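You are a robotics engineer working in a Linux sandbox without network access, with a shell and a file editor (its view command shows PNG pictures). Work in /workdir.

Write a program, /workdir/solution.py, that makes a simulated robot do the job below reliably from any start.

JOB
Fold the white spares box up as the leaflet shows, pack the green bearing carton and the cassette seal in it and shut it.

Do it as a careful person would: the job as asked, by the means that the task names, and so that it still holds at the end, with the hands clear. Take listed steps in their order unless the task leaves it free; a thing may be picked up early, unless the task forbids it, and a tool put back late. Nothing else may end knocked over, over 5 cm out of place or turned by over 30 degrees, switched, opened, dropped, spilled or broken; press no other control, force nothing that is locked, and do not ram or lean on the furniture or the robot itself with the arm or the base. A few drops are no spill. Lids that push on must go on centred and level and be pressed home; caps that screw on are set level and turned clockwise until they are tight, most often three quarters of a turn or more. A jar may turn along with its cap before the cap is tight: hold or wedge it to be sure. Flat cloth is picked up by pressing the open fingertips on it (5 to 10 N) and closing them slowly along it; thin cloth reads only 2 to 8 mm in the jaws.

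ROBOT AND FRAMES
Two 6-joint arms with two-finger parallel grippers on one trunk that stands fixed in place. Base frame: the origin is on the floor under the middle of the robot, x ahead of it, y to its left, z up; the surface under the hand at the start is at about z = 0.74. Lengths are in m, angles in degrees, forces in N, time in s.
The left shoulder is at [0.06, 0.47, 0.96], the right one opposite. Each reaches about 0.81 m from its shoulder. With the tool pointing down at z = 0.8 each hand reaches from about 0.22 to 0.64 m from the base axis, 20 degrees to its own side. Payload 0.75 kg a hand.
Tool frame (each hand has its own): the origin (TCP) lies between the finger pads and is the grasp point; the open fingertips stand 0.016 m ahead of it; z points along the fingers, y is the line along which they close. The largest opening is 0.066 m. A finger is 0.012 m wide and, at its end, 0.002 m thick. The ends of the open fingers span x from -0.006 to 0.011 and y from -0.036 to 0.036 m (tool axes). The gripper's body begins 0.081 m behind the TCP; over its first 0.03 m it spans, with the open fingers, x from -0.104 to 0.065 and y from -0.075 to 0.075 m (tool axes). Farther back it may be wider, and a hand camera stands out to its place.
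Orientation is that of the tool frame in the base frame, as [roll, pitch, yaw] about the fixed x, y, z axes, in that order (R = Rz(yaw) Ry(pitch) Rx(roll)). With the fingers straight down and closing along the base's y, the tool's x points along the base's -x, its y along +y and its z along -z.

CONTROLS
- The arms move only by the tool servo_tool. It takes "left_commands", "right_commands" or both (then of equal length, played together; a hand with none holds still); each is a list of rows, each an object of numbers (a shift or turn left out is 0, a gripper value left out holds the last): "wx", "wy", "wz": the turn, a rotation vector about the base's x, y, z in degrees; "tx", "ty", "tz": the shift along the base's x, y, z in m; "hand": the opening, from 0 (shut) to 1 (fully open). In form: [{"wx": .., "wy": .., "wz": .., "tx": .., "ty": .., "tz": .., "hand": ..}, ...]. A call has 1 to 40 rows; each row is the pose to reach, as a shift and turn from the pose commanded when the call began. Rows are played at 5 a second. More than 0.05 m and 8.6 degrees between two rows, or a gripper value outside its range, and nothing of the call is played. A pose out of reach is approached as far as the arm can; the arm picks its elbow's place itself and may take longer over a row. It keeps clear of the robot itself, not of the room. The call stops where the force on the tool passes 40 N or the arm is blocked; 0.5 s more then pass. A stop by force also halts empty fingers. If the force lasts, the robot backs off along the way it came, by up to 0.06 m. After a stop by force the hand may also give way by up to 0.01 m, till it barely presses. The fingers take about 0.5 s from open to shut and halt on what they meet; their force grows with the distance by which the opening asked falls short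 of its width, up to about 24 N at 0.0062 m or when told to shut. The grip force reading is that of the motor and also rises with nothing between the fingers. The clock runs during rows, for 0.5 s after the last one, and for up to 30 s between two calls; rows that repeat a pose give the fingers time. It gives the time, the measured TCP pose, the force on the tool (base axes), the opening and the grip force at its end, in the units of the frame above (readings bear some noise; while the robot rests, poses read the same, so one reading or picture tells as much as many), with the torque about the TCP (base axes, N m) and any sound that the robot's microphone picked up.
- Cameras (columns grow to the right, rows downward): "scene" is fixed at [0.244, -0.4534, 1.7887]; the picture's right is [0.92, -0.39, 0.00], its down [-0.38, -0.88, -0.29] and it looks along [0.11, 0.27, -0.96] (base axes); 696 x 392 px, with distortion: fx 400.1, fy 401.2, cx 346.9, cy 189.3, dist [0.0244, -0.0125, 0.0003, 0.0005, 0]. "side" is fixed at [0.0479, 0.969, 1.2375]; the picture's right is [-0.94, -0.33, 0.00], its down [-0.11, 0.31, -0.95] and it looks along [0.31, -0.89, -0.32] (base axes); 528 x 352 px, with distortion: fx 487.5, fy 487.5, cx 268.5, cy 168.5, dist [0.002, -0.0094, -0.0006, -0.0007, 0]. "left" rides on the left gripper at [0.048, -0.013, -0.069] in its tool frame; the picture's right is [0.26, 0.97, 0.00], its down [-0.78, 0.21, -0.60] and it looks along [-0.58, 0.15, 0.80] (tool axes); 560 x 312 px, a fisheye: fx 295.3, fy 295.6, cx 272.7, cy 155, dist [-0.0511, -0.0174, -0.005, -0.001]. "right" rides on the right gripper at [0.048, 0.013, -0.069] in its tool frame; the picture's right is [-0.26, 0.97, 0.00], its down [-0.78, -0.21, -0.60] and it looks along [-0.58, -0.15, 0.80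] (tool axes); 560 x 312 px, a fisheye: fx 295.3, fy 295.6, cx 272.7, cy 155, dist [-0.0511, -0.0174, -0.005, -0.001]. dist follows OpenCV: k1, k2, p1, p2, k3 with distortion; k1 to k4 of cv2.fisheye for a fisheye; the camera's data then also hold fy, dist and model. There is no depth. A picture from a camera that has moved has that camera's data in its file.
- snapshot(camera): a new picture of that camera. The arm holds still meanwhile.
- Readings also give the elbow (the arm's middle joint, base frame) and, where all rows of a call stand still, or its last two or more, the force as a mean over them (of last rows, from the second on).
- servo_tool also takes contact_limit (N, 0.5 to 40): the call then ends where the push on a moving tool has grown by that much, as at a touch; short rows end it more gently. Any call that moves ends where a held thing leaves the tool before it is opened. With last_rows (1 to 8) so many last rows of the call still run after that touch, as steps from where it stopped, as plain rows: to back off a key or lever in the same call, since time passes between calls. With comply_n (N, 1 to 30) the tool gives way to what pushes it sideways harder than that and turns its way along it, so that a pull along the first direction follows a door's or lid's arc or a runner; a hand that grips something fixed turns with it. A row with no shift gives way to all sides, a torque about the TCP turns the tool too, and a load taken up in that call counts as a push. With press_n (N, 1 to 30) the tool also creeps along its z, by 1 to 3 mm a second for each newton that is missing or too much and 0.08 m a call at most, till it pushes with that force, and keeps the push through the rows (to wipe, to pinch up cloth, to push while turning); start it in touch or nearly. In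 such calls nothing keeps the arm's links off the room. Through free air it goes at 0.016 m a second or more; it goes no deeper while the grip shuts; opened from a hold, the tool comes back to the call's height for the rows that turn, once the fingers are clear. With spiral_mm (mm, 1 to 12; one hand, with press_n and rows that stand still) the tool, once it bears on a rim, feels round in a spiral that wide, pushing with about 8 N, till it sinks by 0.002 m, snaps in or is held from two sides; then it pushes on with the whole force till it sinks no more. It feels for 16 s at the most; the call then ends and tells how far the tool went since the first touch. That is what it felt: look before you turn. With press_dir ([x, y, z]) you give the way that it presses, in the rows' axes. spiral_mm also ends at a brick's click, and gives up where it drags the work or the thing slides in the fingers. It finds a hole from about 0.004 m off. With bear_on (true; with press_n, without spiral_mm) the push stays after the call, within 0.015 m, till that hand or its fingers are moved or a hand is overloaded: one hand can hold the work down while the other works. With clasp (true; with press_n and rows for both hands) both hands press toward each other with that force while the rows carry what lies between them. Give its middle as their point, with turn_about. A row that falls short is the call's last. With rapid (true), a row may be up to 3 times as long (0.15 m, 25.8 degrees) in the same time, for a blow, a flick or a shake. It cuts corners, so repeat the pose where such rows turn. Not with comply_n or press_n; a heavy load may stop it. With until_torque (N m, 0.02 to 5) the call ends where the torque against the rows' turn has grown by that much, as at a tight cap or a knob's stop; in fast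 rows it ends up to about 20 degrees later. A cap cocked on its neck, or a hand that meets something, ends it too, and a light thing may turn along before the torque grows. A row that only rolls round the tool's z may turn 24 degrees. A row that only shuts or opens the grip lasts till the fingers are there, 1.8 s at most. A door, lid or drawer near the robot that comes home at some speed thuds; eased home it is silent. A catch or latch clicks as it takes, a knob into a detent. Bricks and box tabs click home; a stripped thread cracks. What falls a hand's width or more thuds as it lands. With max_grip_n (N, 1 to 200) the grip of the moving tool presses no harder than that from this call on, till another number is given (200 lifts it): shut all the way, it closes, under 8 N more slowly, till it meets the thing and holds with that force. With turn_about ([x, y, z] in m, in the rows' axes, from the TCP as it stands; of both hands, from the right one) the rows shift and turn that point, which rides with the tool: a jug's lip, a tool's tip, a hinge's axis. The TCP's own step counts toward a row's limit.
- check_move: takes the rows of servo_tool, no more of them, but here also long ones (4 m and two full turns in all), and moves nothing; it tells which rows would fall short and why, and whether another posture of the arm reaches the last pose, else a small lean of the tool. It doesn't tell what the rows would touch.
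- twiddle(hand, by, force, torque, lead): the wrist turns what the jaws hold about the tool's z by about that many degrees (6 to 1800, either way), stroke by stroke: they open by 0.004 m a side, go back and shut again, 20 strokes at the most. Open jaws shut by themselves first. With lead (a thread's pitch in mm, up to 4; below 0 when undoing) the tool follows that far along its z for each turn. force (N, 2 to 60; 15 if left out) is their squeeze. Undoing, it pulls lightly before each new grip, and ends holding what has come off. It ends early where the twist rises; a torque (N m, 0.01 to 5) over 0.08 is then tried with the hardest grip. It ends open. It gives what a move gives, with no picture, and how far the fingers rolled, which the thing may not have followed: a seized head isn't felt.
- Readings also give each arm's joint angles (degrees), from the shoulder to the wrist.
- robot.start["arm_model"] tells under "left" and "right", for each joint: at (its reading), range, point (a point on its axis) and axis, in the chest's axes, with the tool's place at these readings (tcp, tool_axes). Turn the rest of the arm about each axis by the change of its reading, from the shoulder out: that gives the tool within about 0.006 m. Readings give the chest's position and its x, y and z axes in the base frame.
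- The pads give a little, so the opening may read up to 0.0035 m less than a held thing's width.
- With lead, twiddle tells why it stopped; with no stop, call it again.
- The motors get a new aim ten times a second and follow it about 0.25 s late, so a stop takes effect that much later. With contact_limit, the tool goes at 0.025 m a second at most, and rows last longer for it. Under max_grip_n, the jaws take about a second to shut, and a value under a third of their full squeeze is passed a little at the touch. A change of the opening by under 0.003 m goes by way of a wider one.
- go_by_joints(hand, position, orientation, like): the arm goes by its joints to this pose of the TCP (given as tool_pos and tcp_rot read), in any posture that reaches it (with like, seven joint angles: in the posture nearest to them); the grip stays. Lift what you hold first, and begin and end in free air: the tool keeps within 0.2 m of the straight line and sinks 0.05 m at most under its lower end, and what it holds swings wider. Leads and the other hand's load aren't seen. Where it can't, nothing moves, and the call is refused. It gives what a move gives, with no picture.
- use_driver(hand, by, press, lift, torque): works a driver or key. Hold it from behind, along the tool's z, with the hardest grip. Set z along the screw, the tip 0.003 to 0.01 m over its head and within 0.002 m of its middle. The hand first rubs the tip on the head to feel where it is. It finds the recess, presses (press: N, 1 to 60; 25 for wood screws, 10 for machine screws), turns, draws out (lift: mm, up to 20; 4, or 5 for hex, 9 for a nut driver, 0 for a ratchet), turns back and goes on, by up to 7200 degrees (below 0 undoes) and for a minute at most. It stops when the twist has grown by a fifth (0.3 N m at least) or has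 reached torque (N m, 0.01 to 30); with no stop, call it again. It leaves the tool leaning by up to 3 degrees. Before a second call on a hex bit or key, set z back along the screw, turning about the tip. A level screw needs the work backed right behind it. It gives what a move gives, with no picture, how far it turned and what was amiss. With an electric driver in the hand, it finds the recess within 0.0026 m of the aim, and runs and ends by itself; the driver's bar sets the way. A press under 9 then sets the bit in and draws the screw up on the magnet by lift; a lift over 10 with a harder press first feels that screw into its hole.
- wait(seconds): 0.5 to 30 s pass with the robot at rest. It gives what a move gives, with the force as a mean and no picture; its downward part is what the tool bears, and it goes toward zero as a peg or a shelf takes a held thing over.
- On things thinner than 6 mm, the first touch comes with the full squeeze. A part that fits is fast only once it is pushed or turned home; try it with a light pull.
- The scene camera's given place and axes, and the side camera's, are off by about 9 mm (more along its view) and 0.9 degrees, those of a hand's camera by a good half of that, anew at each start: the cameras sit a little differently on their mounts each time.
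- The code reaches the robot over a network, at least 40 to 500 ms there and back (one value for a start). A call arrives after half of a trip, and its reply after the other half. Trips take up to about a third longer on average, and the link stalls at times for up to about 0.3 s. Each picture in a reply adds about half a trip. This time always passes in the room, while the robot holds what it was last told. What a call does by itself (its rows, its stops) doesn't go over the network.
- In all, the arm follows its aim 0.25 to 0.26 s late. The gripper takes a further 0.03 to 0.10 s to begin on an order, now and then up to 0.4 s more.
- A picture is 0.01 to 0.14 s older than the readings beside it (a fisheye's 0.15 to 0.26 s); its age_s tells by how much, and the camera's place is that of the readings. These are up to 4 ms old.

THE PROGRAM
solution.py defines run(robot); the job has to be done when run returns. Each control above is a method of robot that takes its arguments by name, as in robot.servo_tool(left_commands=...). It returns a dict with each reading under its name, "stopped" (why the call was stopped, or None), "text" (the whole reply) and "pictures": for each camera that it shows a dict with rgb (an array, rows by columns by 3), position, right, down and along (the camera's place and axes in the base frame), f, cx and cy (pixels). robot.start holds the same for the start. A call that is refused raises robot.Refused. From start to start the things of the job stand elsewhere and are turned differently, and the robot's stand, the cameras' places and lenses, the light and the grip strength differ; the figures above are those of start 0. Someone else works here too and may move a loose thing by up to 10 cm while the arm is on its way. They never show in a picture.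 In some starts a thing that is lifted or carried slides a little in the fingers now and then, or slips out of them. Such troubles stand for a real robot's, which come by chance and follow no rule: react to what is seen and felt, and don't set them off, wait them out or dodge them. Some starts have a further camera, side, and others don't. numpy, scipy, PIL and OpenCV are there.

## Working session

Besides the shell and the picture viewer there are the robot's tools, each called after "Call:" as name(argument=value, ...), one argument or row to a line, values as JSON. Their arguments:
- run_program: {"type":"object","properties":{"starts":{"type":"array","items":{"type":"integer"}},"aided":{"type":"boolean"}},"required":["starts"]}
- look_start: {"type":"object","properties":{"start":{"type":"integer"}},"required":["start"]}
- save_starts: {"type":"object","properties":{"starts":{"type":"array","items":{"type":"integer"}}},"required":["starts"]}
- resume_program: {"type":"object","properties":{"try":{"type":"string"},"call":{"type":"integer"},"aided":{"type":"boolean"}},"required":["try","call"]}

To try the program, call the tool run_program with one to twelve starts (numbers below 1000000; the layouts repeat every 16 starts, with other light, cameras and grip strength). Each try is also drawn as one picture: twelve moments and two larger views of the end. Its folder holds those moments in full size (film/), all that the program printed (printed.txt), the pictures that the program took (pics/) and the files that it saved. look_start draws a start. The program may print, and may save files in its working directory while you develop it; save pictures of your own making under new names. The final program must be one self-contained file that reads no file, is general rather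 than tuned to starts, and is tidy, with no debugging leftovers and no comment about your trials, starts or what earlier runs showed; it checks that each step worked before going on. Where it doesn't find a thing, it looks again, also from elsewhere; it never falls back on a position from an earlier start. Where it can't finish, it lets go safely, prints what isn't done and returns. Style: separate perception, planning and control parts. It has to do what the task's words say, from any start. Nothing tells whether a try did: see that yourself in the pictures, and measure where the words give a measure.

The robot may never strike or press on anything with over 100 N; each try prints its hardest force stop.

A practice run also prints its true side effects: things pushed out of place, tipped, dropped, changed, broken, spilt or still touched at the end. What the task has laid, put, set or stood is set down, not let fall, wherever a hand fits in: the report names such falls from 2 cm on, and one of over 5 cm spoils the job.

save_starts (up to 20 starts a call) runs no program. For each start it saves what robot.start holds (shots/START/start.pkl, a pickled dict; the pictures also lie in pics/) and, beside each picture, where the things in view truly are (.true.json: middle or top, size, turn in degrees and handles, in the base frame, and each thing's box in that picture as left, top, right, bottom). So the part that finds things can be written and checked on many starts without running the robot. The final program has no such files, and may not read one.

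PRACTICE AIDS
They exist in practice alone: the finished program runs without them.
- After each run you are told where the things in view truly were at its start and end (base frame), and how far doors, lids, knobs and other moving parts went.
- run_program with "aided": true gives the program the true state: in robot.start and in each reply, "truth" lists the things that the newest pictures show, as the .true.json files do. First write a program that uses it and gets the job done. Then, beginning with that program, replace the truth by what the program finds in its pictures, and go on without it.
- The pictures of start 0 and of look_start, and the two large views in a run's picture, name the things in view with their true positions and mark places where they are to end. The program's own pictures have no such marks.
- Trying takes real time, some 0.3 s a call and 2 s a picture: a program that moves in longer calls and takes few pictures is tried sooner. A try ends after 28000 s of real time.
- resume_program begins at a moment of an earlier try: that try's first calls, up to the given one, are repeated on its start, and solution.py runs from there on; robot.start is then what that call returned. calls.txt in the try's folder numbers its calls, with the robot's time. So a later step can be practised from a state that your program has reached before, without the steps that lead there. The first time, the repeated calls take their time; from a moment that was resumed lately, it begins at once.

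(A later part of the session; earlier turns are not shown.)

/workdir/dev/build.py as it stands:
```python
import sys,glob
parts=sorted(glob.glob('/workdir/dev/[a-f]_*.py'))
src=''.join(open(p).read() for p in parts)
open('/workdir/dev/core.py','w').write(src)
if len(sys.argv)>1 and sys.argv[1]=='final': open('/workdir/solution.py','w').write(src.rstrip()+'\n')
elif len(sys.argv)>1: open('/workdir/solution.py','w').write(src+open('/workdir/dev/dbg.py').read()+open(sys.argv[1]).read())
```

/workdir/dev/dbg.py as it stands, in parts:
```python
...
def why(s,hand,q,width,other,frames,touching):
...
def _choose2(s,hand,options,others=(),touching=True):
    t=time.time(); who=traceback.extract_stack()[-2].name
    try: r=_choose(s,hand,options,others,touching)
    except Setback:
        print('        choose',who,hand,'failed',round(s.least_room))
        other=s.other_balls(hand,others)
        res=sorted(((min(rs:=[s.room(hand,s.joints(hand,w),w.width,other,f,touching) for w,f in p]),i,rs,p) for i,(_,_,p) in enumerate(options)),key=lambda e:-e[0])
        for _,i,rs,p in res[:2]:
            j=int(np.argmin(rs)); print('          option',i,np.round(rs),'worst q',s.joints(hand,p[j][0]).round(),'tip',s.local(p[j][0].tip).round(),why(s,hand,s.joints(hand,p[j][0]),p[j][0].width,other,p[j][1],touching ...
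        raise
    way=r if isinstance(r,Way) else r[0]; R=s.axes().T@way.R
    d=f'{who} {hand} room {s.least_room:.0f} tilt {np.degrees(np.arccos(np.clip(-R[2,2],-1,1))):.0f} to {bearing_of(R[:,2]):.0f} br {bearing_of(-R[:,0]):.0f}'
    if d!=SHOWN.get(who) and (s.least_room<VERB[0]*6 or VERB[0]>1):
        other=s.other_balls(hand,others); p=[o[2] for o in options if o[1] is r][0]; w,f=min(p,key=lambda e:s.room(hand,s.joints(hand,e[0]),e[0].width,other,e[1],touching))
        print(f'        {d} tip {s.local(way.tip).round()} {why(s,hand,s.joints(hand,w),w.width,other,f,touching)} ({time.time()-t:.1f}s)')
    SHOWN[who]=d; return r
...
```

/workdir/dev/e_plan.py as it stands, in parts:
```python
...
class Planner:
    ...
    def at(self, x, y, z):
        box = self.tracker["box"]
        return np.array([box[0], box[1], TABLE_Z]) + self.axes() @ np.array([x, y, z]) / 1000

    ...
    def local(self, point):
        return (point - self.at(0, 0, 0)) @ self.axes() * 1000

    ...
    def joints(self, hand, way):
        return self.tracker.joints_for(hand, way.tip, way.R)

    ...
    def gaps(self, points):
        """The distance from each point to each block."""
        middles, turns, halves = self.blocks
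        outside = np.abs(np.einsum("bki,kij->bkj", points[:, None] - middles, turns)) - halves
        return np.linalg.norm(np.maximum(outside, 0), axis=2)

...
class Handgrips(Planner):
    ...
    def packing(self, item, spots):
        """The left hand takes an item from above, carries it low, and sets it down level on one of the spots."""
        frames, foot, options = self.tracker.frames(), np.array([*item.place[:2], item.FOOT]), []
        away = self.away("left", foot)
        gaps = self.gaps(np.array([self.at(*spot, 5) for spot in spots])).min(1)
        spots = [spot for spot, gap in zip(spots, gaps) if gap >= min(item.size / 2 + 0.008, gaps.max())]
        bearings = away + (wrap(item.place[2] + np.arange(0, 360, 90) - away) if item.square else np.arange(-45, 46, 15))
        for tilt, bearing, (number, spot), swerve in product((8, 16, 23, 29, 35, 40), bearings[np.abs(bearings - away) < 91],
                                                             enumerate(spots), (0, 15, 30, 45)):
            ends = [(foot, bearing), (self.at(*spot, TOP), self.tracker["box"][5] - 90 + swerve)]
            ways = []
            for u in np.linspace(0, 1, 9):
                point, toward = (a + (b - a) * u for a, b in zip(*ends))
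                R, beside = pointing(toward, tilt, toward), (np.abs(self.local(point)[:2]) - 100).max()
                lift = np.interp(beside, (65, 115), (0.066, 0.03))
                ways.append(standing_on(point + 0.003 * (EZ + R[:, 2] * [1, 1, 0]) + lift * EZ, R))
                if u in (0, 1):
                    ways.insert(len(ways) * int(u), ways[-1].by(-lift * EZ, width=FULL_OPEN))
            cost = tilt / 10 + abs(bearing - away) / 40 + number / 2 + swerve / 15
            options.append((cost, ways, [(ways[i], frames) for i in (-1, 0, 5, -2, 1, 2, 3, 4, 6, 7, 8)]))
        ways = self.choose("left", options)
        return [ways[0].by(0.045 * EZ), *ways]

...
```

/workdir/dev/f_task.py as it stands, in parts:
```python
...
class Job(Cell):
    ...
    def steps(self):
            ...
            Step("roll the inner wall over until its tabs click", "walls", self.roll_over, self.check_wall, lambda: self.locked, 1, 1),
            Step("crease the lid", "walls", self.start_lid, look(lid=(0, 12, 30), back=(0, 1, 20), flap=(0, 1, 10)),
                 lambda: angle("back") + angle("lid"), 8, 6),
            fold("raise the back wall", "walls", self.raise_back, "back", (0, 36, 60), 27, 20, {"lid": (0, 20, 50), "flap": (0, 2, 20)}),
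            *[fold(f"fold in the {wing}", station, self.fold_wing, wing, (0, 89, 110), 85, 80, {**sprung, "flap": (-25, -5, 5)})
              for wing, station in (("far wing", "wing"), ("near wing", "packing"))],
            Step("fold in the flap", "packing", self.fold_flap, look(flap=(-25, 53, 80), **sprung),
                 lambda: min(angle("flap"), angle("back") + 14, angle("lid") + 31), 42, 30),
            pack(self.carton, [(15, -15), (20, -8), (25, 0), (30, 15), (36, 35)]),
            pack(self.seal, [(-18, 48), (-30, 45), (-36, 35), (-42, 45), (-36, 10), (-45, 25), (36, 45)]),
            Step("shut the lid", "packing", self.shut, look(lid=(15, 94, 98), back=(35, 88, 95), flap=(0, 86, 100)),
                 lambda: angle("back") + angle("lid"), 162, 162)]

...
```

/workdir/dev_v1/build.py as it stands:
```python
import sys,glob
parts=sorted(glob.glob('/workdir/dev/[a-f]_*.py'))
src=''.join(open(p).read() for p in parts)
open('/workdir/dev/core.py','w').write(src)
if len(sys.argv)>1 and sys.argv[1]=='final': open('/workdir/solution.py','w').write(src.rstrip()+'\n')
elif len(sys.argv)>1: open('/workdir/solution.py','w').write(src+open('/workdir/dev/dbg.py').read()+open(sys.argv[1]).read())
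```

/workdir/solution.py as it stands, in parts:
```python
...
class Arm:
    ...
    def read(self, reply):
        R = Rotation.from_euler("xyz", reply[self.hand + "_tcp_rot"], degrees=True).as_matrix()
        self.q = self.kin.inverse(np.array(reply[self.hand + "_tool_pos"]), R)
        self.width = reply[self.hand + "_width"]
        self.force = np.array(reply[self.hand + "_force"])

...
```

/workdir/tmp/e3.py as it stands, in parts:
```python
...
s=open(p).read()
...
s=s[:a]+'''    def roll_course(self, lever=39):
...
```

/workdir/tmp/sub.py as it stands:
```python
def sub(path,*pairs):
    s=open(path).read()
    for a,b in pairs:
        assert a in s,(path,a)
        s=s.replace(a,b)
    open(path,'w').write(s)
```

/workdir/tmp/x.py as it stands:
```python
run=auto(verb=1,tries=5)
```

```bash
cd /workdir/tmp; python - <<'E'
from sub import sub
sub('../dev/e_plan.py',
("""        gaps = self.gaps(np.array([self.at(*spot, 5) for spot in spots])).min(1)
        spots = [spot for spot, gap in zip(spots, gaps) if gap >= min(item.size / 2 + 0.008, gaps.max())]
""","""        crowding = [max(item.size / 2 + 0.008 - self.gaps(self.at(*spot, 5)[None]).min(), 0) for spot in spots]
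"""),
("enumerate(spots), (0, 15, 30, 45)):\n            ends","enumerate(spots), (0, 15, -15, 30, -30, 45)):\n            ends"),
("cost = tilt / 10 + abs(bearing - away) / 40 + number / 2 + swerve / 15","cost = tilt / 10 + abs(bearing - away) / 40 + number / 2 + abs(swerve) / 15 + 2000 * crowding[number]"))
sub('../dev/f_task.py',("[(15, -15), (20, -8), (25, 0), (30, 15), (36, 35)]","[(20, -20), (28, -8), (32, -2), (40, 31), (34, 20)]"),
("[(-18, 48), (-30, 45), (-36, 35), (-42, 45), (-36, 10), (-45, 25), (36, 45)]","[(-18, 48), (-26, 46), (-32, 38), (-38, 31), (-30, 14), (30, 45)]"))
sub('../dev/dbg.py',("{why(s,hand,s.joints(hand,w),w.width,other,f,touching)} ({time","{s.local(r[-1].tip).round() if who=='packing' else ''} {why(s,hand,s.joints(hand,w),w.width,other,f,touching)} ({time"))
E
cd ..; python dev/build.py; export FROM=15 ROOM=2; (OMP_NUM_THREADS=1 python dev/fake.py 0 1 2 3 4 5 6 7 > tmp/a.txt 2>&1 & OMP_NUM_THREADS=1 python dev/fake.py 8 9 10 11 12 13 14 15 > tmp/b.txt 2>&1; wait); cat tmp/a.txt tmp/b.txt | grep  "layout\|packing\|SETB\|option" | sed -E 's/ +/ /g' | cut -c1-150 | head -90
```

```text
layout 0 edge 0.236
 packing left room 4 tilt 40 to 11 br 11 tip [135. 286. 10.] [ 21. -25. 9.] joints:4(b0) inner:8(b25) (0.3s)
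 packing left room 7 tilt 16 to -67 br -67 tip [145. 186. 8.] [-18. 43. 7.] joints:7(b0) near:11(b3) (0.5s)
layout 1 edge 0.244
 packing left room 4 tilt 40 to 23 br 23 tip [181. 368. 10.] [ 21. -25. 9.] joints:4(b0) inner:8(b25) (0.2s)
 packing left room 7 tilt 16 to -55 br -55 tip [211. 271. 8.] [-18. 43. 7.] joints:7(b0) near:11(b3) (0.5s)
layout 2 edge 0.232
 packing left room 2 tilt 29 to -42 br -42 tip [361. 260. 9.] [33. -7. 8.] joints:2(b0) inner:2(b25) (0.2s)
 packing left room 0 tilt 29 to 1 br 1 tip [294. 331. 9.] [-18. 42. 8.] block4:0(b9) joints:20(b0) (0.7s)
layout 3 edge 0.248
 packing left room 4 tilt 40 to -33 br -33 tip [138. 224. 10.] [ 21. -25. 9.] joints:4(b0) inner:8(b25) (0.2s)
 packing left room 7 tilt 16 to -61 br -61 tip [215. 166. 8.] [-18. 43. 7.] joints:7(b0) near:11(b3) (0.5s)
layout 4 edge 0.268
 packing left room -5 tilt 29 to -15 br -15 tip [304. 352. 9.] [ 28. -14. 8.] block4:-5(b9) joints:7(b0) (0.2s)
 packing left room 5 tilt 23 to -2 br -2 tip [213. 383. 8.] [-18. 42. 8.] block4:5(b9) joints:13(b0) (0.7s)
layout 5 edge 0.26
 packing left room 2 tilt 35 to -126 br -126 tip [275. 311. 9.] [ 20. -26. 8.] joints:2(b0) rim:5(b25) (0.2s)
 packing left room 7 tilt 16 to -78 br -78 tip [205. 370. 8.] [-18. 43. 7.] joints:7(b0) near:11(b3) (0.5s)
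layout 6 edge 0.232
 packing left room 2 tilt 40 to -23 br -23 tip [264. 416. 10.] [ 21. -25. 9.] block4:2(b19) joints:4(b0) (0.2s)
 packing left room 7 tilt 16 to 4 br 4 tip [178. 460. 8.] [-18. 43. 7.] joints:7(b0) near:11(b3) (0.6s)
layout 7 edge 0.26
 packing left room 2 tilt 35 to -59 br -59 tip [329. 205. 9.] [ 20. -26. 8.] joints:2(b0) inner:5(b25) (0.2s)
 packing left room 7 tilt 16 to -47 br -47 tip [285. 290. 8.] [-18. 43. 7.] joints:7(b0) near:11(b3) (0.5s)
layout 8 edge 0.296
 packing left room 2 tilt 35 to -53 br -53 tip [388. 258. 9.] [ 20. -26. 8.] joints:2(b0) rim:5(b25) (0.2s)
 packing left room 7 tilt 16 to -38 br -38 tip [336. 339. 8.] [-18. 43. 7.] joints:7(b0) near:11(b3) (0.5s)
layout 9 edge 0.276
 packing left room 4 tilt 40 to -14 br -14 tip [335. 330. 10.] [ 21. -25. 9.] joints:4(b0) inner:8(b25) (0.2s)
 packing left room 7 tilt 16 to -46 br -46 tip [241. 356. 8.] [-18. 43. 7.] joints:7(b0) near:11(b3) (0.5s)
layout 10 edge 0.236
 packing left room 4 tilt 40 to -1 br -1 tip [234. 249. 10.] [ 21. -25. 9.] joints:4(b0) inner:8(b25) (0.3s)
 packing left room 7 tilt 16 to -48 br -48 tip [328. 238. 8.] [-18. 43. 7.] joints:7(b0) near:11(b3) (0.5s)
layout 11 edge 0.268
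 packing left room 4 tilt 40 to -32 br -32 tip [143. 184. 10.] [ 21. -25. 9.] joints:4(b0) inner:8(b25) (0.2s)
 packing left room 7 tilt 16 to -58 br -58 tip [196. 260. 8.] [-18. 43. 7.] joints:7(b0) near:11(b3) (0.4s)
layout 12 edge 0.288
 packing left room 4 tilt 40 to -7 br -7 tip [304. 250. 10.] [ 21. -25. 9.] joints:4(b0) inner:8(b25) (0.2s)
 packing left room 7 tilt 16 to -56 br -56 tip [207. 262. 8.] [-18. 43. 7.] joints:7(b0) near:11(b3) (0.5s)
layout 13 edge 0.336
 packing left room 4 tilt 40 to -147 br -147 tip [119. 168. 10.] [ 21. -25. 9.] joints:4(b0) inner:8(b25) (0.2s)
 packing left room 7 tilt 16 to -53 br -53 tip [211. 214. 8.] [-18. 43. 7.] joints:7(b0) near:11(b3) (0.5s)
layout 14 edge 0.236
 packing left room 2 tilt 35 to -49 br -49 tip [164. 167. 9.] [ 20. -26. 8.] joints:2(b0) rim:5(b25) (0.2s)
 packing left room 7 tilt 16 to -69 br -69 tip [103. 241. 8.] [-18. 43. 7.] joints:7(b0) near:11(b3) (0.4s)
layout 15 edge 0.284
 packing left room 2 tilt 35 to -23 br -23 tip [402. 317. 9.] [ 20. -26. 8.] joints:2(b0) rim:5(b25) (0.2s)
 packing left room 7 tilt 16 to -46 br -46 tip [360. 228. 8.] [-18. 43. 7.] joints:7(b0) near:11(b3) (0.5s)
```

```bash
cd /workdir; grep -h "^setback" runs/060*/log.txt | cut -c1-70 | sed -E 's/[0-9.]+/N/g' | sort | uniq -c | sort -rn; grep -l "not where" runs/060*/log.txt; echo "run=auto(verb=1)" > tmp/x.py; python dev/build.py tmp/x.py; python -c "import ast;ast.parse(open('solution.py').read())"
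```

```text
      8 setback: the right hand finds no posture with enough room
      6 setback: stopped in row N (left hand): the force on the tool passed it
      2 setback: the left hand cannot reach [N N N ]
      2 setback: the box is not where it was
      2 setback: stopped in row N (right hand): the held thing left the tool; 
      1 setback: stopped in row N (right hand): the arm was blocked (hand on 
      1 setback: stopped in row N (left hand): the force on the tool passed i
runs/060_start32/log.txt
runs/060_start41/log.txt
```

Call:
run_program(
  starts=[50,54,59,63,48,57,61,62,52,55,49,51],
  aided=true,
)

```text
start 50: the program crashed; ended at 56 s after 18 calls; force stops 0; side effects: none; picture: runs/061_start50/film.png
truly, at the start (base frame, m): white spares box middle [0.404, -0.057, 0.741], turned -151.0 degrees; green bearing carton middle [0.591, 0.234, 0.754], turned 68.0 degrees; white spares box inside top [0.404, -0.058, 0.743], turned -151.0 degrees; cassette seal middle [0.503, 0.275, 0.752], turned -115.0 degrees; white spares box right side middle [0.297, -0.116, 0.741], turned to 0.0 degrees (shut 90.0, open 0.0); white spares box front wall middle [0.342, 0.054, 0.741], turned to -0.0 degrees (shut 90.0, open 0.0); white spares box right front ear middle [0.236, -0.004, 0.741], turned to -0.0 degrees (shut 90.0, open 0.0); white spares box wall top middle [0.328, 0.079, 0.741], turned to -0.0 degrees (shut 90.0, open 0.0); white spares box back wall middle [0.465, -0.168, 0.741], turned to -0.0 degrees (shut 90.0, open 0.0); white spares box right back ear middle [0.358, -0.226, 0.741], turned to 0.0 degrees (shut 90.0, open 0.0); white spares box inner wall middle [0.315, 0.103, 0.741], turned to 0.0 degrees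 (shut 90.0, open 0.0); white spares box left side middle [0.51, 0.002, 0.741], turned to 0.0 degrees (shut 90.0, open 0.0); white spares box left front ear middle [0.448, 0.113, 0.741], turned to -0.0 degrees (shut 90.0, open 0.0); white spares box left back ear middle [0.571, -0.109, 0.741], turned to 0.0 degrees (shut 90.0, open 0.0); blue order tray middle [0.547, 0.255, 0.746], turned 65.0 degrees; teal t-shirt middle [0.423, 0.552, 0.794], its own corners (two of the hem, then the upper outer ends) [[0.483, 0.559, 0.746], [0.472, 0.585, 0.745], [0.504, 0.553, 0.758], [0.461, 0.648, 0.783]], the middle of its top edge [0.403, 0.602, 0.848], 10% lying open
truly, at the end (base frame, m): white spares box middle [0.404, -0.057, 0.741], turned -151.0 degrees; green bearing carton middle [0.591, 0.234, 0.754], turned 68.0 degrees; white spares box inside top [0.404, -0.058, 0.743], turned -151.0 degrees; cassette seal middle [0.503, 0.275, 0.752], turned -115.0 degrees; teal t-shirt middle [0.423, 0.552, 0.794], its own corners (two of the hem, then the upper outer ends) [[0.483, 0.559, 0.746], [0.472, 0.585, 0.745], [0.504, 0.553, 0.758], [0.461, 0.648, 0.783]], the middle of its top edge [0.403, 0.602, 0.848], 10% lying open; grey laundry tote middle [0.53, 0.54, 0.782], turned 180.0 degrees; white spares box right lid wing middle [0.428, -0.331, 0.741], turned to 0.0 degrees (shut 90.0, open 0.0); red t-shirt middle [0.64, 0.531, 0.796], its own corners (two of the hem, then the upper outer ends) [[0.701, 0.468, 0.745], [0.694, 0.515, 0.746], [0.643, 0.65, 0.745], [0.736, 0.531, 0.745]], the middle of its top edge [0.634, 0.598, 0.817], 12% lying open; white spares box right back ear middle [0.358, -0.226, 0.741], turned to 0.0 degrees (shut 90.0, open 0.0)
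truly, parts that move: white spares box right side turns from 90 (shut) to 0 (open) degrees: 0 at the start, 0 to 0 on the way, 0 at the end; white spares box front wall turns from 90 (shut) to 0 (open) degrees: -0 at the start, -0 to -0 on the way, -0 at the end; white spares box right front ear turns from 90 (shut) to 0 (open) degrees: -0 at the start, -0 to -0 on the way, -0 at the end; white spares box wall top turns from 90 (shut) to 0 (open) degrees: -0 at the start, -0 to -0 on the way, -0 at the end; white spares box back wall turns from 90 (shut) to 0 (open) degrees: -0 at the start, -0 to -0 on the way, -0 at the end; white spares box right back ear turns from 90 (shut) to 0 (open) degrees: 0 at the start, 0 to 0 on the way, 0 at the end; white spares box inner wall turns from 90 (shut) to 0 (open) degrees: 0 at the start, 0 to 0 on the way, 0 at the end; white spares box left side turns from 90 (shut) to 0 (open) degrees: 0 at the start, 0 to 0 on the way, 0 at the end
Traceback (most recent call last):
  File "solution.py", line 2169, in run
    if not ck: c.run()
               ~~~~~^^
  File "solution.py", line 1804, in run
    self.carry_out(to_do[0])
    ~~~~~~~~~~~~~~^^^^^^^^^^
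  File "solution.py", line 2145, in _co2
    print(f'== {k} {step.name}: call {N()} t={s.motion.reply.get("time_s",0):.2f}'); _co(s,step)
                                                                                     ~~~^^^^^^^^
  File "solution.py", line 1783, in carry_out
    for again in range(TRIES):
                 ~~~~~^^^^^^^
TypeError: 'list' object cannot be interpreted as an integer

start 54: the program crashed; ended at 56 s after 18 calls; force stops 0; side effects: none; picture: runs/061_start54/film.png
truly, at the start (base frame, m): white spares box middle [0.446, -0.064, 0.741], turned 169.0 degrees; green bearing carton middle [0.445, 0.346, 0.754], turned 87.0 degrees; white spares box inside top [0.446, -0.066, 0.743], turned 169.0 degrees; cassette seal middle [0.35, 0.356, 0.752], turned -96.0 degrees; white spares box right side middle [0.326, -0.042, 0.741], turned to 0.0 degrees (shut 90.0, open 0.0); white spares box right front ear middle [0.35, 0.083, 0.741], turned to -0.0 degrees (shut 90.0, open 0.0); white spares box right back ear middle [0.303, -0.166, 0.741], turned to 0.0 degrees (shut 90.0, open 0.0); white spares box front wall middle [0.469, 0.06, 0.741], turned to -0.0 degrees (shut 90.0, open 0.0); white spares box wall top middle [0.474, 0.088, 0.741], turned to -0.0 degrees (shut 90.0, open 0.0); white spares box back wall middle [0.423, -0.189, 0.741], turned to -0.0 degrees (shut 90.0, open 0.0); white spares box inner wall middle [0.479, 0.115, 0.741], turned to 0.0 degrees (shut 90.0, open 0.0); white spares box left side middle [0.566, -0.087, 0.741], turned to 0.0 degrees (shut 90.0, open 0.0); white spares box left front ear middle [0.589, 0.039, 0.741], turned to -0.0 degrees (shut 90.0, open 0.0); blue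 order tray middle [0.397, 0.351, 0.746], turned 84.0 degrees; white spares box left back ear middle [0.542, -0.211, 0.741], turned to 0.0 degrees (shut 90.0, open 0.0); white spares box right lid wing middle [0.29, -0.291, 0.741], turned to 0.0 degrees (shut 90.0, open 0.0)
truly, at the end (base frame, m): white spares box middle [0.446, -0.064, 0.741], turned 169.0 degrees; green bearing carton middle [0.445, 0.346, 0.754], turned 87.0 degrees; white spares box inside top [0.446, -0.066, 0.743], turned 169.0 degrees; cassette seal middle [0.35, 0.356, 0.752], turned -96.0 degrees; teal t-shirt middle [0.423, 0.652, 0.794], its own corners (two of the hem, then the upper outer ends) [[0.483, 0.659, 0.746], [0.472, 0.685, 0.745], [0.504, 0.653, 0.758], [0.461, 0.748, 0.783]], the middle of its top edge [0.403, 0.702, 0.848], 10% lying open; white spares box lid flap middle [0.379, -0.424, 0.741], turned to 0.0 degrees (shut 90.0, open 0.0); blue order tray middle [0.397, 0.351, 0.746], turned 84.0 degrees; white spares box right lid wing middle [0.29, -0.291, 0.741], turned to 0.0 degrees (shut 90.0, open 0.0); grey laundry tote middle [0.53, 0.64, 0.782], turned 180.0 degrees; white spares box lid middle [0.4, -0.309, 0.741], turned to 0.0 degrees (shut 90.0, open 0.0); white spares box left lid wing middle [0.51, -0.332, 0.741], turned to 0.0 degrees (shut 90.0, open 0.0); orange cloth middle [0.611, -0.598, 0.758], its own corners [[0.595, -0.616, 0.741], [0.55, -0.539, 0.741], [0.63, -0.508, 0.741], [0.65, -0.673, 0.741]], 26% lying open; red t-shirt middle [0.64, 0.631, 0.796], its own corners (two of the hem, then the upper outer ends) [[0.701, 0.568, 0.745], [0.694, 0.615, 0.746], [0.643, 0.75, 0.745], [0.736, 0.631, 0.745]], the middle of its top edge [0.634, 0.698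, 0.817], 12% lying open
truly, parts that move: white spares box right side turns from 90 (shut) to 0 (open) degrees: 0 at the start, 0 to 0 on the way, 0 at the end; white spares box right front ear turns from 90 (shut) to 0 (open) degrees: -0 at the start, -0 to -0 on the way, -0 at the end; white spares box right back ear turns from 90 (shut) to 0 (open) degrees: 0 at the start, 0 to 0 on the way, 0 at the end; white spares box front wall turns from 90 (shut) to 0 (open) degrees: -0 at the start, -0 to -0 on the way, -0 at the end; white spares box wall top turns from 90 (shut) to 0 (open) degrees: -0 at the start, -0 to -0 on the way, -0 at the end; white spares box back wall turns from 90 (shut) to 0 (open) degrees: -0 at the start, -0 to -0 on the way, -0 at the end; white spares box inner wall turns from 90 (shut) to 0 (open) degrees: 0 at the start, 0 to 0 on the way, 0 at the end; white spares box left side turns from 90 (shut) to 0 (open) degrees: 0 at the start, 0 to 0 on the way, 0 at the end
Traceback (most recent call last):
  File "solution.py", line 2169, in run
    if not ck: c.run()
               ~~~~~^^
  File "solution.py", line 1804, in run
    self.carry_out(to_do[0])
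    ~~~~~~~~~~~~~~^^^^^^^^^^
  File "solution.py", line 2145, in _co2
    print(f'== {k} {step.name}: call {N()} t={s.motion.reply.get("time_s",0):.2f}'); _co(s,step)
                                                                                     ~~~^^^^^^^^
  File "solution.py", line 1783, in carry_out
    for again in range(TRIES):
                 ~~~~~^^^^^^^
TypeError: 'list' object cannot be interpreted as an integer

start 59: the program crashed; ended at 47 s after 18 calls; force stops 0; side effects: none; picture: runs/061_start59/film.png
truly, at the start (base frame, m): white spares box middle [0.476, -0.252, 0.741], turned 171.0 degrees; green bearing carton middle [0.411, 0.088, 0.754], turned -12.0 degrees; white spares box inside top [0.475, -0.254, 0.743], turned 171.0 degrees; cassette seal middle [0.436, 0.181, 0.752], turned 165.0 degrees; white spares box right side middle [0.356, -0.233, 0.741], turned to 0.0 degrees (shut 90.0, open 0.0); white spares box right front ear middle [0.377, -0.107, 0.741], turned to -0.0 degrees (shut 90.0, open 0.0); white spares box right back ear middle [0.335, -0.357, 0.741], turned to 0.0 degrees (shut 90.0, open 0.0); white spares box front wall middle [0.496, -0.127, 0.741], turned to -0.0 degrees (shut 90.0, open 0.0); white spares box back wall middle [0.455, -0.378, 0.741], turned to -0.0 degrees (shut 90.0, open 0.0); blue order tray middle [0.423, 0.134, 0.746], turned -15.0 degrees; white spares box wall top middle [0.501, -0.099, 0.741], turned to -0.0 degrees (shut 90.0, open 0.0); white spares box inner wall middle [0.506, -0.072, 0.741], turned to 0.0 degrees (shut 90.0, open 0.0); white spares box left side middle [0.596, -0.272, 0.741], turned to 0.0 degrees (shut 90.0, open 0.0); white spares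 box right lid wing middle [0.325, -0.483, 0.741], turned to 0.0 degrees (shut 90.0, open 0.0); white spares box left front ear middle [0.616, -0.147, 0.741], turned to -0.0 degrees (shut 90.0, open 0.0); white spares box left back ear middle [0.575, -0.397, 0.741], turned to 0.0 degrees (shut 90.0, open 0.0)
truly, at the end (base frame, m): white spares box middle [0.476, -0.252, 0.741], turned 171.0 degrees; green bearing carton middle [0.411, 0.088, 0.754], turned -12.0 degrees; white spares box inside top [0.475, -0.254, 0.743], turned 171.0 degrees; cassette seal middle [0.436, 0.181, 0.752], turned 165.0 degrees; teal t-shirt middle [0.422, 0.453, 0.794], its own corners (two of the hem, then the upper outer ends) [[0.483, 0.459, 0.746], [0.471, 0.485, 0.745], [0.503, 0.453, 0.758], [0.461, 0.548, 0.783]], the middle of its top edge [0.403, 0.502, 0.848], 10% lying open; white spares box right lid wing middle [0.325, -0.483, 0.741], turned to 0.0 degrees (shut 90.0, open 0.0); white spares box lid flap middle [0.416, -0.613, 0.741], turned to 0.0 degrees (shut 90.0, open 0.0); white spares box lid middle [0.435, -0.497, 0.741], turned to 0.0 degrees (shut 90.0, open 0.0); white spares box right back ear middle [0.335, -0.357, 0.741], turned to 0.0 degrees (shut 90.0, open 0.0); white spares box back wall middle [0.455, -0.378, 0.741], turned to -0.0 degrees (shut 90.0, open 0.0); grey laundry tote middle [0.53, 0.44, 0.782], turned -180.0 degrees; white spares box left lid wing middle [0.545, -0.519, 0.741], turned to 0.0 degrees (shut 90.0, open 0.0); white spares box right side middle [0.356, -0.233, 0.741], turned to 0.0 degrees (shut 90.0, open 0.0); white spares box left back ear middle [0.575, -0.397, 0.741], turned to 0.0 degrees (shut 90.0, open 0.0); red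 t-shirt middle [0.64, 0.431, 0.796], its own corners (two of the hem, then the upper outer ends) [[0.701, 0.368, 0.745], [0.694, 0.416, 0.746], [0.643, 0.55, 0.745], [0.735, 0.431, 0.745]], the middle of its top edge [0.634, 0.499, 0.817], 12% lying open
truly, parts that move: white spares box right side turns from 90 (shut) to 0 (open) degrees: 0 at the start, 0 to 0 on the way, 0 at the end; white spares box right front ear turns from 90 (shut) to 0 (open) degrees: -0 at the start, -0 to -0 on the way, -0 at the end; white spares box right back ear turns from 90 (shut) to 0 (open) degrees: 0 at the start, 0 to 0 on the way, 0 at the end; white spares box front wall turns from 90 (shut) to 0 (open) degrees: -0 at the start, -0 to -0 on the way, -0 at the end; white spares box back wall turns from 90 (shut) to 0 (open) degrees: -0 at the start, -0 to -0 on the way, -0 at the end; white spares box wall top turns from 90 (shut) to 0 (open) degrees: -0 at the start, -0 to -0 on the way, -0 at the end; white spares box inner wall turns from 90 (shut) to 0 (open) degrees: 0 at the start, 0 to 0 on the way, 0 at the end; white spares box left side turns from 90 (shut) to 0 (open) degrees: 0 at the start, 0 to 0 on the way, 0 at the end
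Traceback (most recent call last):
  File "solution.py", line 2169, in run
    if not ck: c.run()
               ~~~~~^^
  File "solution.py", line 1804, in run
    self.carry_out(to_do[0])
    ~~~~~~~~~~~~~~^^^^^^^^^^
  File "solution.py", line 2145, in _co2
    print(f'== {k} {step.name}: call {N()} t={s.motion.reply.get("time_s",0):.2f}'); _co(s,step)
                                                                                     ~~~^^^^^^^^
  File "solution.py", line 1783, in carry_out
    for again in range(TRIES):
                 ~~~~~^^^^^^^
TypeError: 'list' object cannot be interpreted as an integer

start 63: the program crashed; ended at 48 s after 18 calls; force stops 0; side effects: none; picture: runs/061_start63/film.png
truly, at the start (base frame, m): white spares box middle [0.452, -0.087, 0.741], turned 178.0 degrees; green bearing carton middle [0.61, 0.301, 0.754], turned 177.0 degrees; white spares box inside top [0.451, -0.089, 0.743], turned 178.0 degrees; cassette seal middle [0.601, 0.205, 0.752], turned -6.0 degrees; white spares box inner wall middle [0.458, 0.096, 0.741], turned to 0.0 degrees (shut 90.0, open 0.0); blue order tray middle [0.605, 0.253, 0.746], turned 174.0 degrees; white spares box wall top middle [0.457, 0.068, 0.741], turned to -0.0 degrees (shut 90.0, open 0.0); white spares box right side middle [0.33, -0.083, 0.741], turned to 0.0 degrees (shut 90.0, open 0.0); white spares box front wall middle [0.456, 0.04, 0.741], turned to -0.0 degrees (shut 90.0, open 0.0); white spares box right back ear middle [0.325, -0.209, 0.741], turned to 0.0 degrees (shut 90.0, open 0.0); white spares box right front ear middle [0.335, 0.045, 0.741], turned to -0.0 degrees (shut 90.0, open 0.0); white spares box left front ear middle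 [0.578, 0.036, 0.741], turned to -0.0 degrees (shut 90.0, open 0.0); white spares box back wall middle [0.447, -0.214, 0.741], turned to -0.0 degrees (shut 90.0, open 0.0); white spares box right lid wing middle [0.33, -0.334, 0.741], turned to 0.0 degrees (shut 90.0, open 0.0); teal t-shirt middle [0.473, 0.602, 0.794], its own corners (two of the hem, then the upper outer ends) [[0.533, 0.609, 0.746], [0.522, 0.635, 0.745], [0.554, 0.603, 0.758], [0.511, 0.698, 0.783]], the middle of its top edge [0.453, 0.652, 0.848], 10% lying open; white spares box lid middle [0.442, -0.335, 0.741], turned to 0.0 degrees (shut 90.0, open 0.0)
truly, at the end (base frame, m): white spares box middle [0.452, -0.087, 0.741], turned 178.0 degrees; green bearing carton middle [0.61, 0.301, 0.754], turned 177.0 degrees; white spares box inside top [0.451, -0.089, 0.743], turned 178.0 degrees; cassette seal middle [0.601, 0.205, 0.752], turned -6.0 degrees; teal t-shirt middle [0.473, 0.602, 0.794], its own corners (two of the hem, then the upper outer ends) [[0.533, 0.609, 0.746], [0.522, 0.635, 0.745], [0.554, 0.603, 0.758], [0.511, 0.698, 0.783]], the middle of its top edge [0.453, 0.652, 0.848], 10% lying open; white spares box lid flap middle [0.438, -0.452, 0.741], turned to 0.0 degrees (shut 90.0, open 0.0); white spares box right lid wing middle [0.33, -0.334, 0.741], turned to 0.0 degrees (shut 90.0, open 0.0); white spares box lid middle [0.442, -0.335, 0.741], turned to 0.0 degrees (shut 90.0, open 0.0); grey laundry tote middle [0.58, 0.59, 0.782], turned 180.0 degrees; white spares box right back ear middle [0.325, -0.209, 0.741], turned to 0.0 degrees (shut 90.0, open 0.0); white spares box left lid wing middle [0.554, -0.343, 0.741], turned to 0.0 degrees (shut 90.0, open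 0.0)
truly, parts that move: white spares box inner wall turns from 90 (shut) to 0 (open) degrees: 0 at the start, 0 to 0 on the way, 0 at the end; white spares box wall top turns from 90 (shut) to 0 (open) degrees: -0 at the start, -0 to -0 on the way, -0 at the end; white spares box right side turns from 90 (shut) to 0 (open) degrees: 0 at the start, 0 to 0 on the way, 0 at the end; white spares box front wall turns from 90 (shut) to 0 (open) degrees: -0 at the start, -0 to -0 on the way, -0 at the end; white spares box right back ear turns from 90 (shut) to 0 (open) degrees: 0 at the start, 0 to 0 on the way, 0 at the end; white spares box right front ear turns from 90 (shut) to 0 (open) degrees: -0 at the start, -0 to -0 on the way, -0 at the end; white spares box left front ear turns from 90 (shut) to 0 (open) degrees: -0 at the start, -0 to -0 on the way, -0 at the end; white spares box back wall turns from 90 (shut) to 0 (open) degrees: -0 at the start, -0 to -0 on the way, -0 at the end
Traceback (most recent call last):
  File "solution.py", line 2169, in run
    if not ck: c.run()
               ~~~~~^^
  File "solution.py", line 1804, in run
    self.carry_out(to_do[0])
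    ~~~~~~~~~~~~~~^^^^^^^^^^
  File "solution.py", line 2145, in _co2
    print(f'== {k} {step.name}: call {N()} t={s.motion.reply.get("time_s",0):.2f}'); _co(s,step)
                                                                                     ~~~^^^^^^^^
  File "solution.py", line 1783, in carry_out
    for again in range(TRIES):
                 ~~~~~^^^^^^^
TypeError: 'list' object cannot be interpreted as an integer

start 48: the program crashed; ended at 50 s after 18 calls; force stops 0; side effects: none; picture: runs/061_start48/film.png
truly, at the start (base frame, m): white spares box middle [0.514, -0.236, 0.741], turned 172.0 degrees; green bearing carton middle [0.369, 0.178, 0.754], turned -149.0 degrees; white spares box inside top [0.514, -0.237, 0.743], turned 172.0 degrees; cassette seal middle [0.414, 0.093, 0.752], turned 28.0 degrees; blue order tray middle [0.392, 0.135, 0.746], turned -152.0 degrees; white spares box right side middle [0.393, -0.219, 0.741], turned to 0.0 degrees (shut 90.0, open 0.0); white spares box right back ear middle [0.376, -0.344, 0.741], turned to 0.0 degrees (shut 90.0, open 0.0); white spares box right front ear middle [0.411, -0.093, 0.741], turned to -0.0 degrees (shut 90.0, open 0.0); white spares box back wall middle [0.497, -0.361, 0.741], turned to -0.0 degrees (shut 90.0, open 0.0); white spares box front wall middle [0.531, -0.11, 0.741], turned to -0.0 degrees (shut 90.0, open 0.0); white spares box inner wall middle [0.539, -0.054, 0.741], turned to 0.0 degrees (shut 90.0, open 0.0); white spares box wall top middle [0.535, -0.082, 0.741], turned to -0.0 degrees (shut 90.0, open 0.0); white spares box right lid wing middle [0.369, -0.469, 0.741], turned to 0.0 degrees (shut 90.0, open 0.0); white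 spares box left side middle [0.634, -0.252, 0.741], turned to 0.0 degrees (shut 90.0, open 0.0); white spares box lid middle [0.48, -0.481, 0.741], turned to 0.0 degrees (shut 90.0, open 0.0); white spares box left back ear middle [0.617, -0.377, 0.741], turned to 0.0 degrees (shut 90.0, open 0.0)
truly, at the end (base frame, m): white spares box middle [0.514, -0.236, 0.741], turned 172.0 degrees; green bearing carton middle [0.369, 0.178, 0.754], turned -149.0 degrees; white spares box inside top [0.514, -0.237, 0.743], turned 172.0 degrees; cassette seal middle [0.414, 0.093, 0.752], turned 28.0 degrees; teal t-shirt middle [0.422, 0.453, 0.794], its own corners (two of the hem, then the upper outer ends) [[0.483, 0.459, 0.746], [0.471, 0.485, 0.745], [0.503, 0.453, 0.758], [0.461, 0.548, 0.783]], the middle of its top edge [0.403, 0.502, 0.848], 10% lying open; white spares box right lid wing middle [0.369, -0.469, 0.741], turned to 0.0 degrees (shut 90.0, open 0.0); white spares box lid flap middle [0.464, -0.597, 0.741], turned to 0.0 degrees (shut 90.0, open 0.0); white spares box lid middle [0.48, -0.481, 0.741], turned to 0.0 degrees (shut 90.0, open 0.0); white spares box right back ear middle [0.376, -0.344, 0.741], turned to 0.0 degrees (shut 90.0, open 0.0); grey laundry tote middle [0.53, 0.44, 0.782], turned -180.0 degrees; white spares box back wall middle [0.497, -0.361, 0.741], turned to -0.0 degrees (shut 90.0, open 0.0); white spares box left lid wing middle [0.59, -0.5, 0.741], turned to 0.0 degrees (shut 90.0, open 0.0); white spares box right side middle [0.393, -0.219, 0.741], turned to 0.0 degrees (shut 90.0, open 0.0)
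truly, parts that move: white spares box right side turns from 90 (shut) to 0 (open) degrees: 0 at the start, 0 to 0 on the way, 0 at the end; white spares box right back ear turns from 90 (shut) to 0 (open) degrees: 0 at the start, 0 to 0 on the way, 0 at the end; white spares box right front ear turns from 90 (shut) to 0 (open) degrees: -0 at the start, -0 to -0 on the way, -0 at the end; white spares box back wall turns from 90 (shut) to 0 (open) degrees: -0 at the start, -0 to -0 on the way, -0 at the end; white spares box front wall turns from 90 (shut) to 0 (open) degrees: -0 at the start, -0 to -0 on the way, -0 at the end; white spares box inner wall turns from 90 (shut) to 0 (open) degrees: 0 at the start, 0 to 0 on the way, 0 at the end; white spares box wall top turns from 90 (shut) to 0 (open) degrees: -0 at the start, -0 to -0 on the way, -0 at the end; white spares box right lid wing turns from 90 (shut) to 0 (open) degrees: 0 at the start, 0 to 0 on the way, 0 at the end
Traceback (most recent call last):
  File "solution.py", line 2169, in run
    if not ck: c.run()
               ~~~~~^^
  File "solution.py", line 1804, in run
    self.carry_out(to_do[0])
    ~~~~~~~~~~~~~~^^^^^^^^^^
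  File "solution.py", line 2145, in _co2
    print(f'== {k} {step.name}: call {N()} t={s.motion.reply.get("time_s",0):.2f}'); _co(s,step)
                                                                                     ~~~^^^^^^^^
  File "solution.py", line 1783, in carry_out
    for again in range(TRIES):
                 ~~~~~^^^^^^^
TypeError: 'list' object cannot be interpreted as an integer

start 57: the program crashed; ended at 47 s after 18 calls; force stops 0; side effects: none; picture: runs/061_start57/film.png
truly, at the start (base frame, m): white spares box middle [0.45, -0.102, 0.741], turned 170.0 degrees; green bearing carton middle [0.541, 0.289, 0.754], turned 96.0 degrees; white spares box inside top [0.45, -0.104, 0.743], turned 170.0 degrees; cassette seal middle [0.445, 0.284, 0.752], turned -87.0 degrees; white spares box right side middle [0.331, -0.08, 0.741], turned to 0.0 degrees (shut 90.0, open 0.0); blue order tray middle [0.493, 0.287, 0.746], turned 93.0 degrees; white spares box right back ear middle [0.308, -0.204, 0.741], turned to 0.0 degrees (shut 90.0, open 0.0); white spares box back wall middle [0.427, -0.227, 0.741], turned to -0.0 degrees (shut 90.0, open 0.0); white spares box right front ear middle [0.354, 0.045, 0.741], turned to -0.0 degrees (shut 90.0, open 0.0); white spares box inner wall middle [0.483, 0.078, 0.741], turned to 0.0 degrees (shut 90.0, open 0.0); white spares box front wall middle [0.473, 0.022, 0.741], turned to -0.0 degrees (shut 90.0, open 0.0); white spares box wall top middle [0.478, 0.05, 0.741], turned to -0.0 degrees (shut 90.0, open 0.0); white spares box right lid wing middle [0.295, -0.33, 0.741], turned to 0.0 degrees (shut 90.0, open 0.0); white spares box left side middle [0.57, -0.124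, 0.741], turned to 0.0 degrees (shut 90.0, open 0.0); white spares box lid middle [0.405, -0.346, 0.741], turned to 0.0 degrees (shut 90.0, open 0.0); white spares box left back ear middle [0.547, -0.248, 0.741], turned to 0.0 degrees (shut 90.0, open 0.0)
truly, at the end (base frame, m): white spares box middle [0.45, -0.102, 0.741], turned 170.0 degrees; green bearing carton middle [0.541, 0.289, 0.754], turned 96.0 degrees; white spares box inside top [0.45, -0.104, 0.743], turned 170.0 degrees; cassette seal middle [0.445, 0.284, 0.752], turned -87.0 degrees; teal t-shirt middle [0.473, 0.602, 0.794], its own corners (two of the hem, then the upper outer ends) [[0.533, 0.609, 0.746], [0.522, 0.635, 0.745], [0.554, 0.603, 0.758], [0.511, 0.698, 0.783]], the middle of its top edge [0.453, 0.652, 0.848], 10% lying open; white spares box lid flap middle [0.384, -0.462, 0.741], turned to 0.0 degrees (shut 90.0, open 0.0); white spares box right lid wing middle [0.295, -0.33, 0.741], turned to 0.0 degrees (shut 90.0, open 0.0); white spares box lid middle [0.405, -0.346, 0.741], turned to 0.0 degrees (shut 90.0, open 0.0); grey laundry tote middle [0.58, 0.59, 0.782], turned 180.0 degrees; white spares box left lid wing middle [0.515, -0.37, 0.741], turned to 0.0 degrees (shut 90.0, open 0.0); blue order tray middle [0.493, 0.287, 0.746], turned 93.0 degrees; white spares box right back ear middle [0.308, -0.204, 0.741], turned to 0.0 degrees (shut 90.0, open 0.0)
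truly, parts that move: white spares box right side turns from 90 (shut) to 0 (open) degrees: 0 at the start, 0 to 0 on the way, 0 at the end; white spares box right back ear turns from 90 (shut) to 0 (open) degrees: 0 at the start, 0 to 0 on the way, 0 at the end; white spares box back wall turns from 90 (shut) to 0 (open) degrees: -0 at the start, -0 to -0 on the way, -0 at the end; white spares box right front ear turns from 90 (shut) to 0 (open) degrees: -0 at the start, -0 to -0 on the way, -0 at the end; white spares box inner wall turns from 90 (shut) to 0 (open) degrees: 0 at the start, 0 to 0 on the way, 0 at the end; white spares box front wall turns from 90 (shut) to 0 (open) degrees: -0 at the start, -0 to -0 on the way, -0 at the end; white spares box wall top turns from 90 (shut) to 0 (open) degrees: -0 at the start, -0 to -0 on the way, -0 at the end; white spares box right lid wing turns from 90 (shut) to 0 (open) degrees: 0 at the start, 0 to 0 on the way, 0 at the end
Traceback (most recent call last):
  File "solution.py", line 2169, in run
    if not ck: c.run()
               ~~~~~^^
  File "solution.py", line 1804, in run
    self.carry_out(to_do[0])
    ~~~~~~~~~~~~~~^^^^^^^^^^
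  File "solution.py", line 2145, in _co2
    print(f'== {k} {step.name}: call {N()} t={s.motion.reply.get("time_s",0):.2f}'); _co(s,step)
                                                                                     ~~~^^^^^^^^
  File "solution.py", line 1783, in carry_out
    for again in range(TRIES):
                 ~~~~~^^^^^^^
TypeError: 'list' object cannot be interpreted as an integer

start 61: the program crashed; ended at 52 s after 18 calls; force stops 0; side effects: none; picture: runs/061_start61/film.png
truly, at the start (base frame, m): white spares box middle [0.493, -0.195, 0.741], turned -162.0 degrees; green bearing carton middle [0.456, 0.095, 0.754], turned -37.0 degrees; white spares box inside top [0.494, -0.197, 0.743], turned -162.0 degrees; cassette seal middle [0.518, 0.168, 0.752], turned 140.0 degrees; white spares box right back ear middle [0.416, -0.353, 0.741], turned to 0.0 degrees (shut 90.0, open 0.0); white spares box right side middle [0.377, -0.233, 0.741], turned to 0.0 degrees (shut 90.0, open 0.0); white spares box back wall middle [0.532, -0.316, 0.741], turned to -0.0 degrees (shut 90.0, open 0.0); white spares box right lid wing middle [0.464, -0.469, 0.741], turned to 0.0 degrees (shut 90.0, open 0.0); white spares box lid middle [0.569, -0.432, 0.741], turned to 0.0 degrees (shut 90.0, open 0.0); blue order tray middle [0.487, 0.131, 0.746], turned -40.0 degrees; white spares box inner wall middle [0.437, -0.021, 0.741], turned to 0.0 degrees (shut 90.0, open 0.0); white spares box right front ear middle [0.338, -0.111, 0.741], turned to -0.0 degrees (shut 90.0, open 0.0); white spares box left back ear middle [0.647, -0.278, 0.741], turned to 0.0 degrees (shut 90.0, open 0.0); white spares box wall top middle [0.445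, -0.048, 0.741], turned to -0.0 degrees (shut 90.0, open 0.0); white spares box front wall middle [0.454, -0.075, 0.741], turned to -0.0 degrees (shut 90.0, open 0.0); white spares box left side middle [0.609, -0.158, 0.741], turned to 0.0 degrees (shut 90.0, open 0.0)
truly, at the end (base frame, m): white spares box middle [0.493, -0.195, 0.741], turned -162.0 degrees; green bearing carton middle [0.456, 0.095, 0.754], turned -37.0 degrees; white spares box inside top [0.494, -0.197, 0.743], turned -162.0 degrees; cassette seal middle [0.518, 0.168, 0.752], turned 140.0 degrees; white spares box right lid wing middle [0.464, -0.469, 0.741], turned to 0.0 degrees (shut 90.0, open 0.0); teal t-shirt middle [0.523, 0.452, 0.794], its own corners (two of the hem, then the upper outer ends) [[0.583, 0.459, 0.746], [0.572, 0.485, 0.745], [0.604, 0.453, 0.758], [0.561, 0.548, 0.783]], the middle of its top edge [0.503, 0.502, 0.848], 10% lying open; white spares box right back ear middle [0.416, -0.353, 0.741], turned to 0.0 degrees (shut 90.0, open 0.0); white spares box lid middle [0.569, -0.432, 0.741], turned to 0.0 degrees (shut 90.0, open 0.0); white spares box right side middle [0.377, -0.233, 0.741], turned to 0.0 degrees (shut 90.0, open 0.0); white spares box lid flap middle [0.605, -0.543, 0.741], turned to 0.0 degrees (shut 90.0, open 0.0); white spares box back wall middle [0.532, -0.316, 0.741], turned to -0.0 degrees (shut 90.0, open 0.0); grey laundry tote middle [0.63, 0.44, 0.782], turned 180.0 degrees
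truly, parts that move: white spares box right back ear turns from 90 (shut) to 0 (open) degrees: 0 at the start, 0 to 0 on the way, 0 at the end; white spares box right side turns from 90 (shut) to 0 (open) degrees: 0 at the start, 0 to 0 on the way, 0 at the end; white spares box back wall turns from 90 (shut) to 0 (open) degrees: -0 at the start, -0 to -0 on the way, -0 at the end; white spares box right lid wing turns from 90 (shut) to 0 (open) degrees: 0 at the start, 0 to 0 on the way, 0 at the end; white spares box lid turns from 90 (shut) to 0 (open) degrees: 0 at the start, 0 to 0 on the way, 0 at the end; white spares box inner wall turns from 90 (shut) to 0 (open) degrees: 0 at the start, 0 to 0 on the way, 0 at the end; white spares box right front ear turns from 90 (shut) to 0 (open) degrees: -0 at the start, -0 to -0 on the way, -0 at the end; white spares box left back ear turns from 90 (shut) to 0 (open) degrees: 0 at the start, 0 to 0 on the way, 0 at the end
Traceback (most recent call last):
  File "solution.py", line 2169, in run
    if not ck: c.run()
               ~~~~~^^
  File "solution.py", line 1804, in run
    self.carry_out(to_do[0])
    ~~~~~~~~~~~~~~^^^^^^^^^^
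  File "solution.py", line 2145, in _co2
    print(f'== {k} {step.name}: call {N()} t={s.motion.reply.get("time_s",0):.2f}'); _co(s,step)
                                                                                     ~~~^^^^^^^^
  File "solution.py", line 1783, in carry_out
    for again in range(TRIES):
                 ~~~~~^^^^^^^
TypeError: 'list' object cannot be interpreted as an integer

start 62: the program crashed; ended at 53 s after 18 calls; force stops 0; side effects: none; picture: runs/061_start62/film.png
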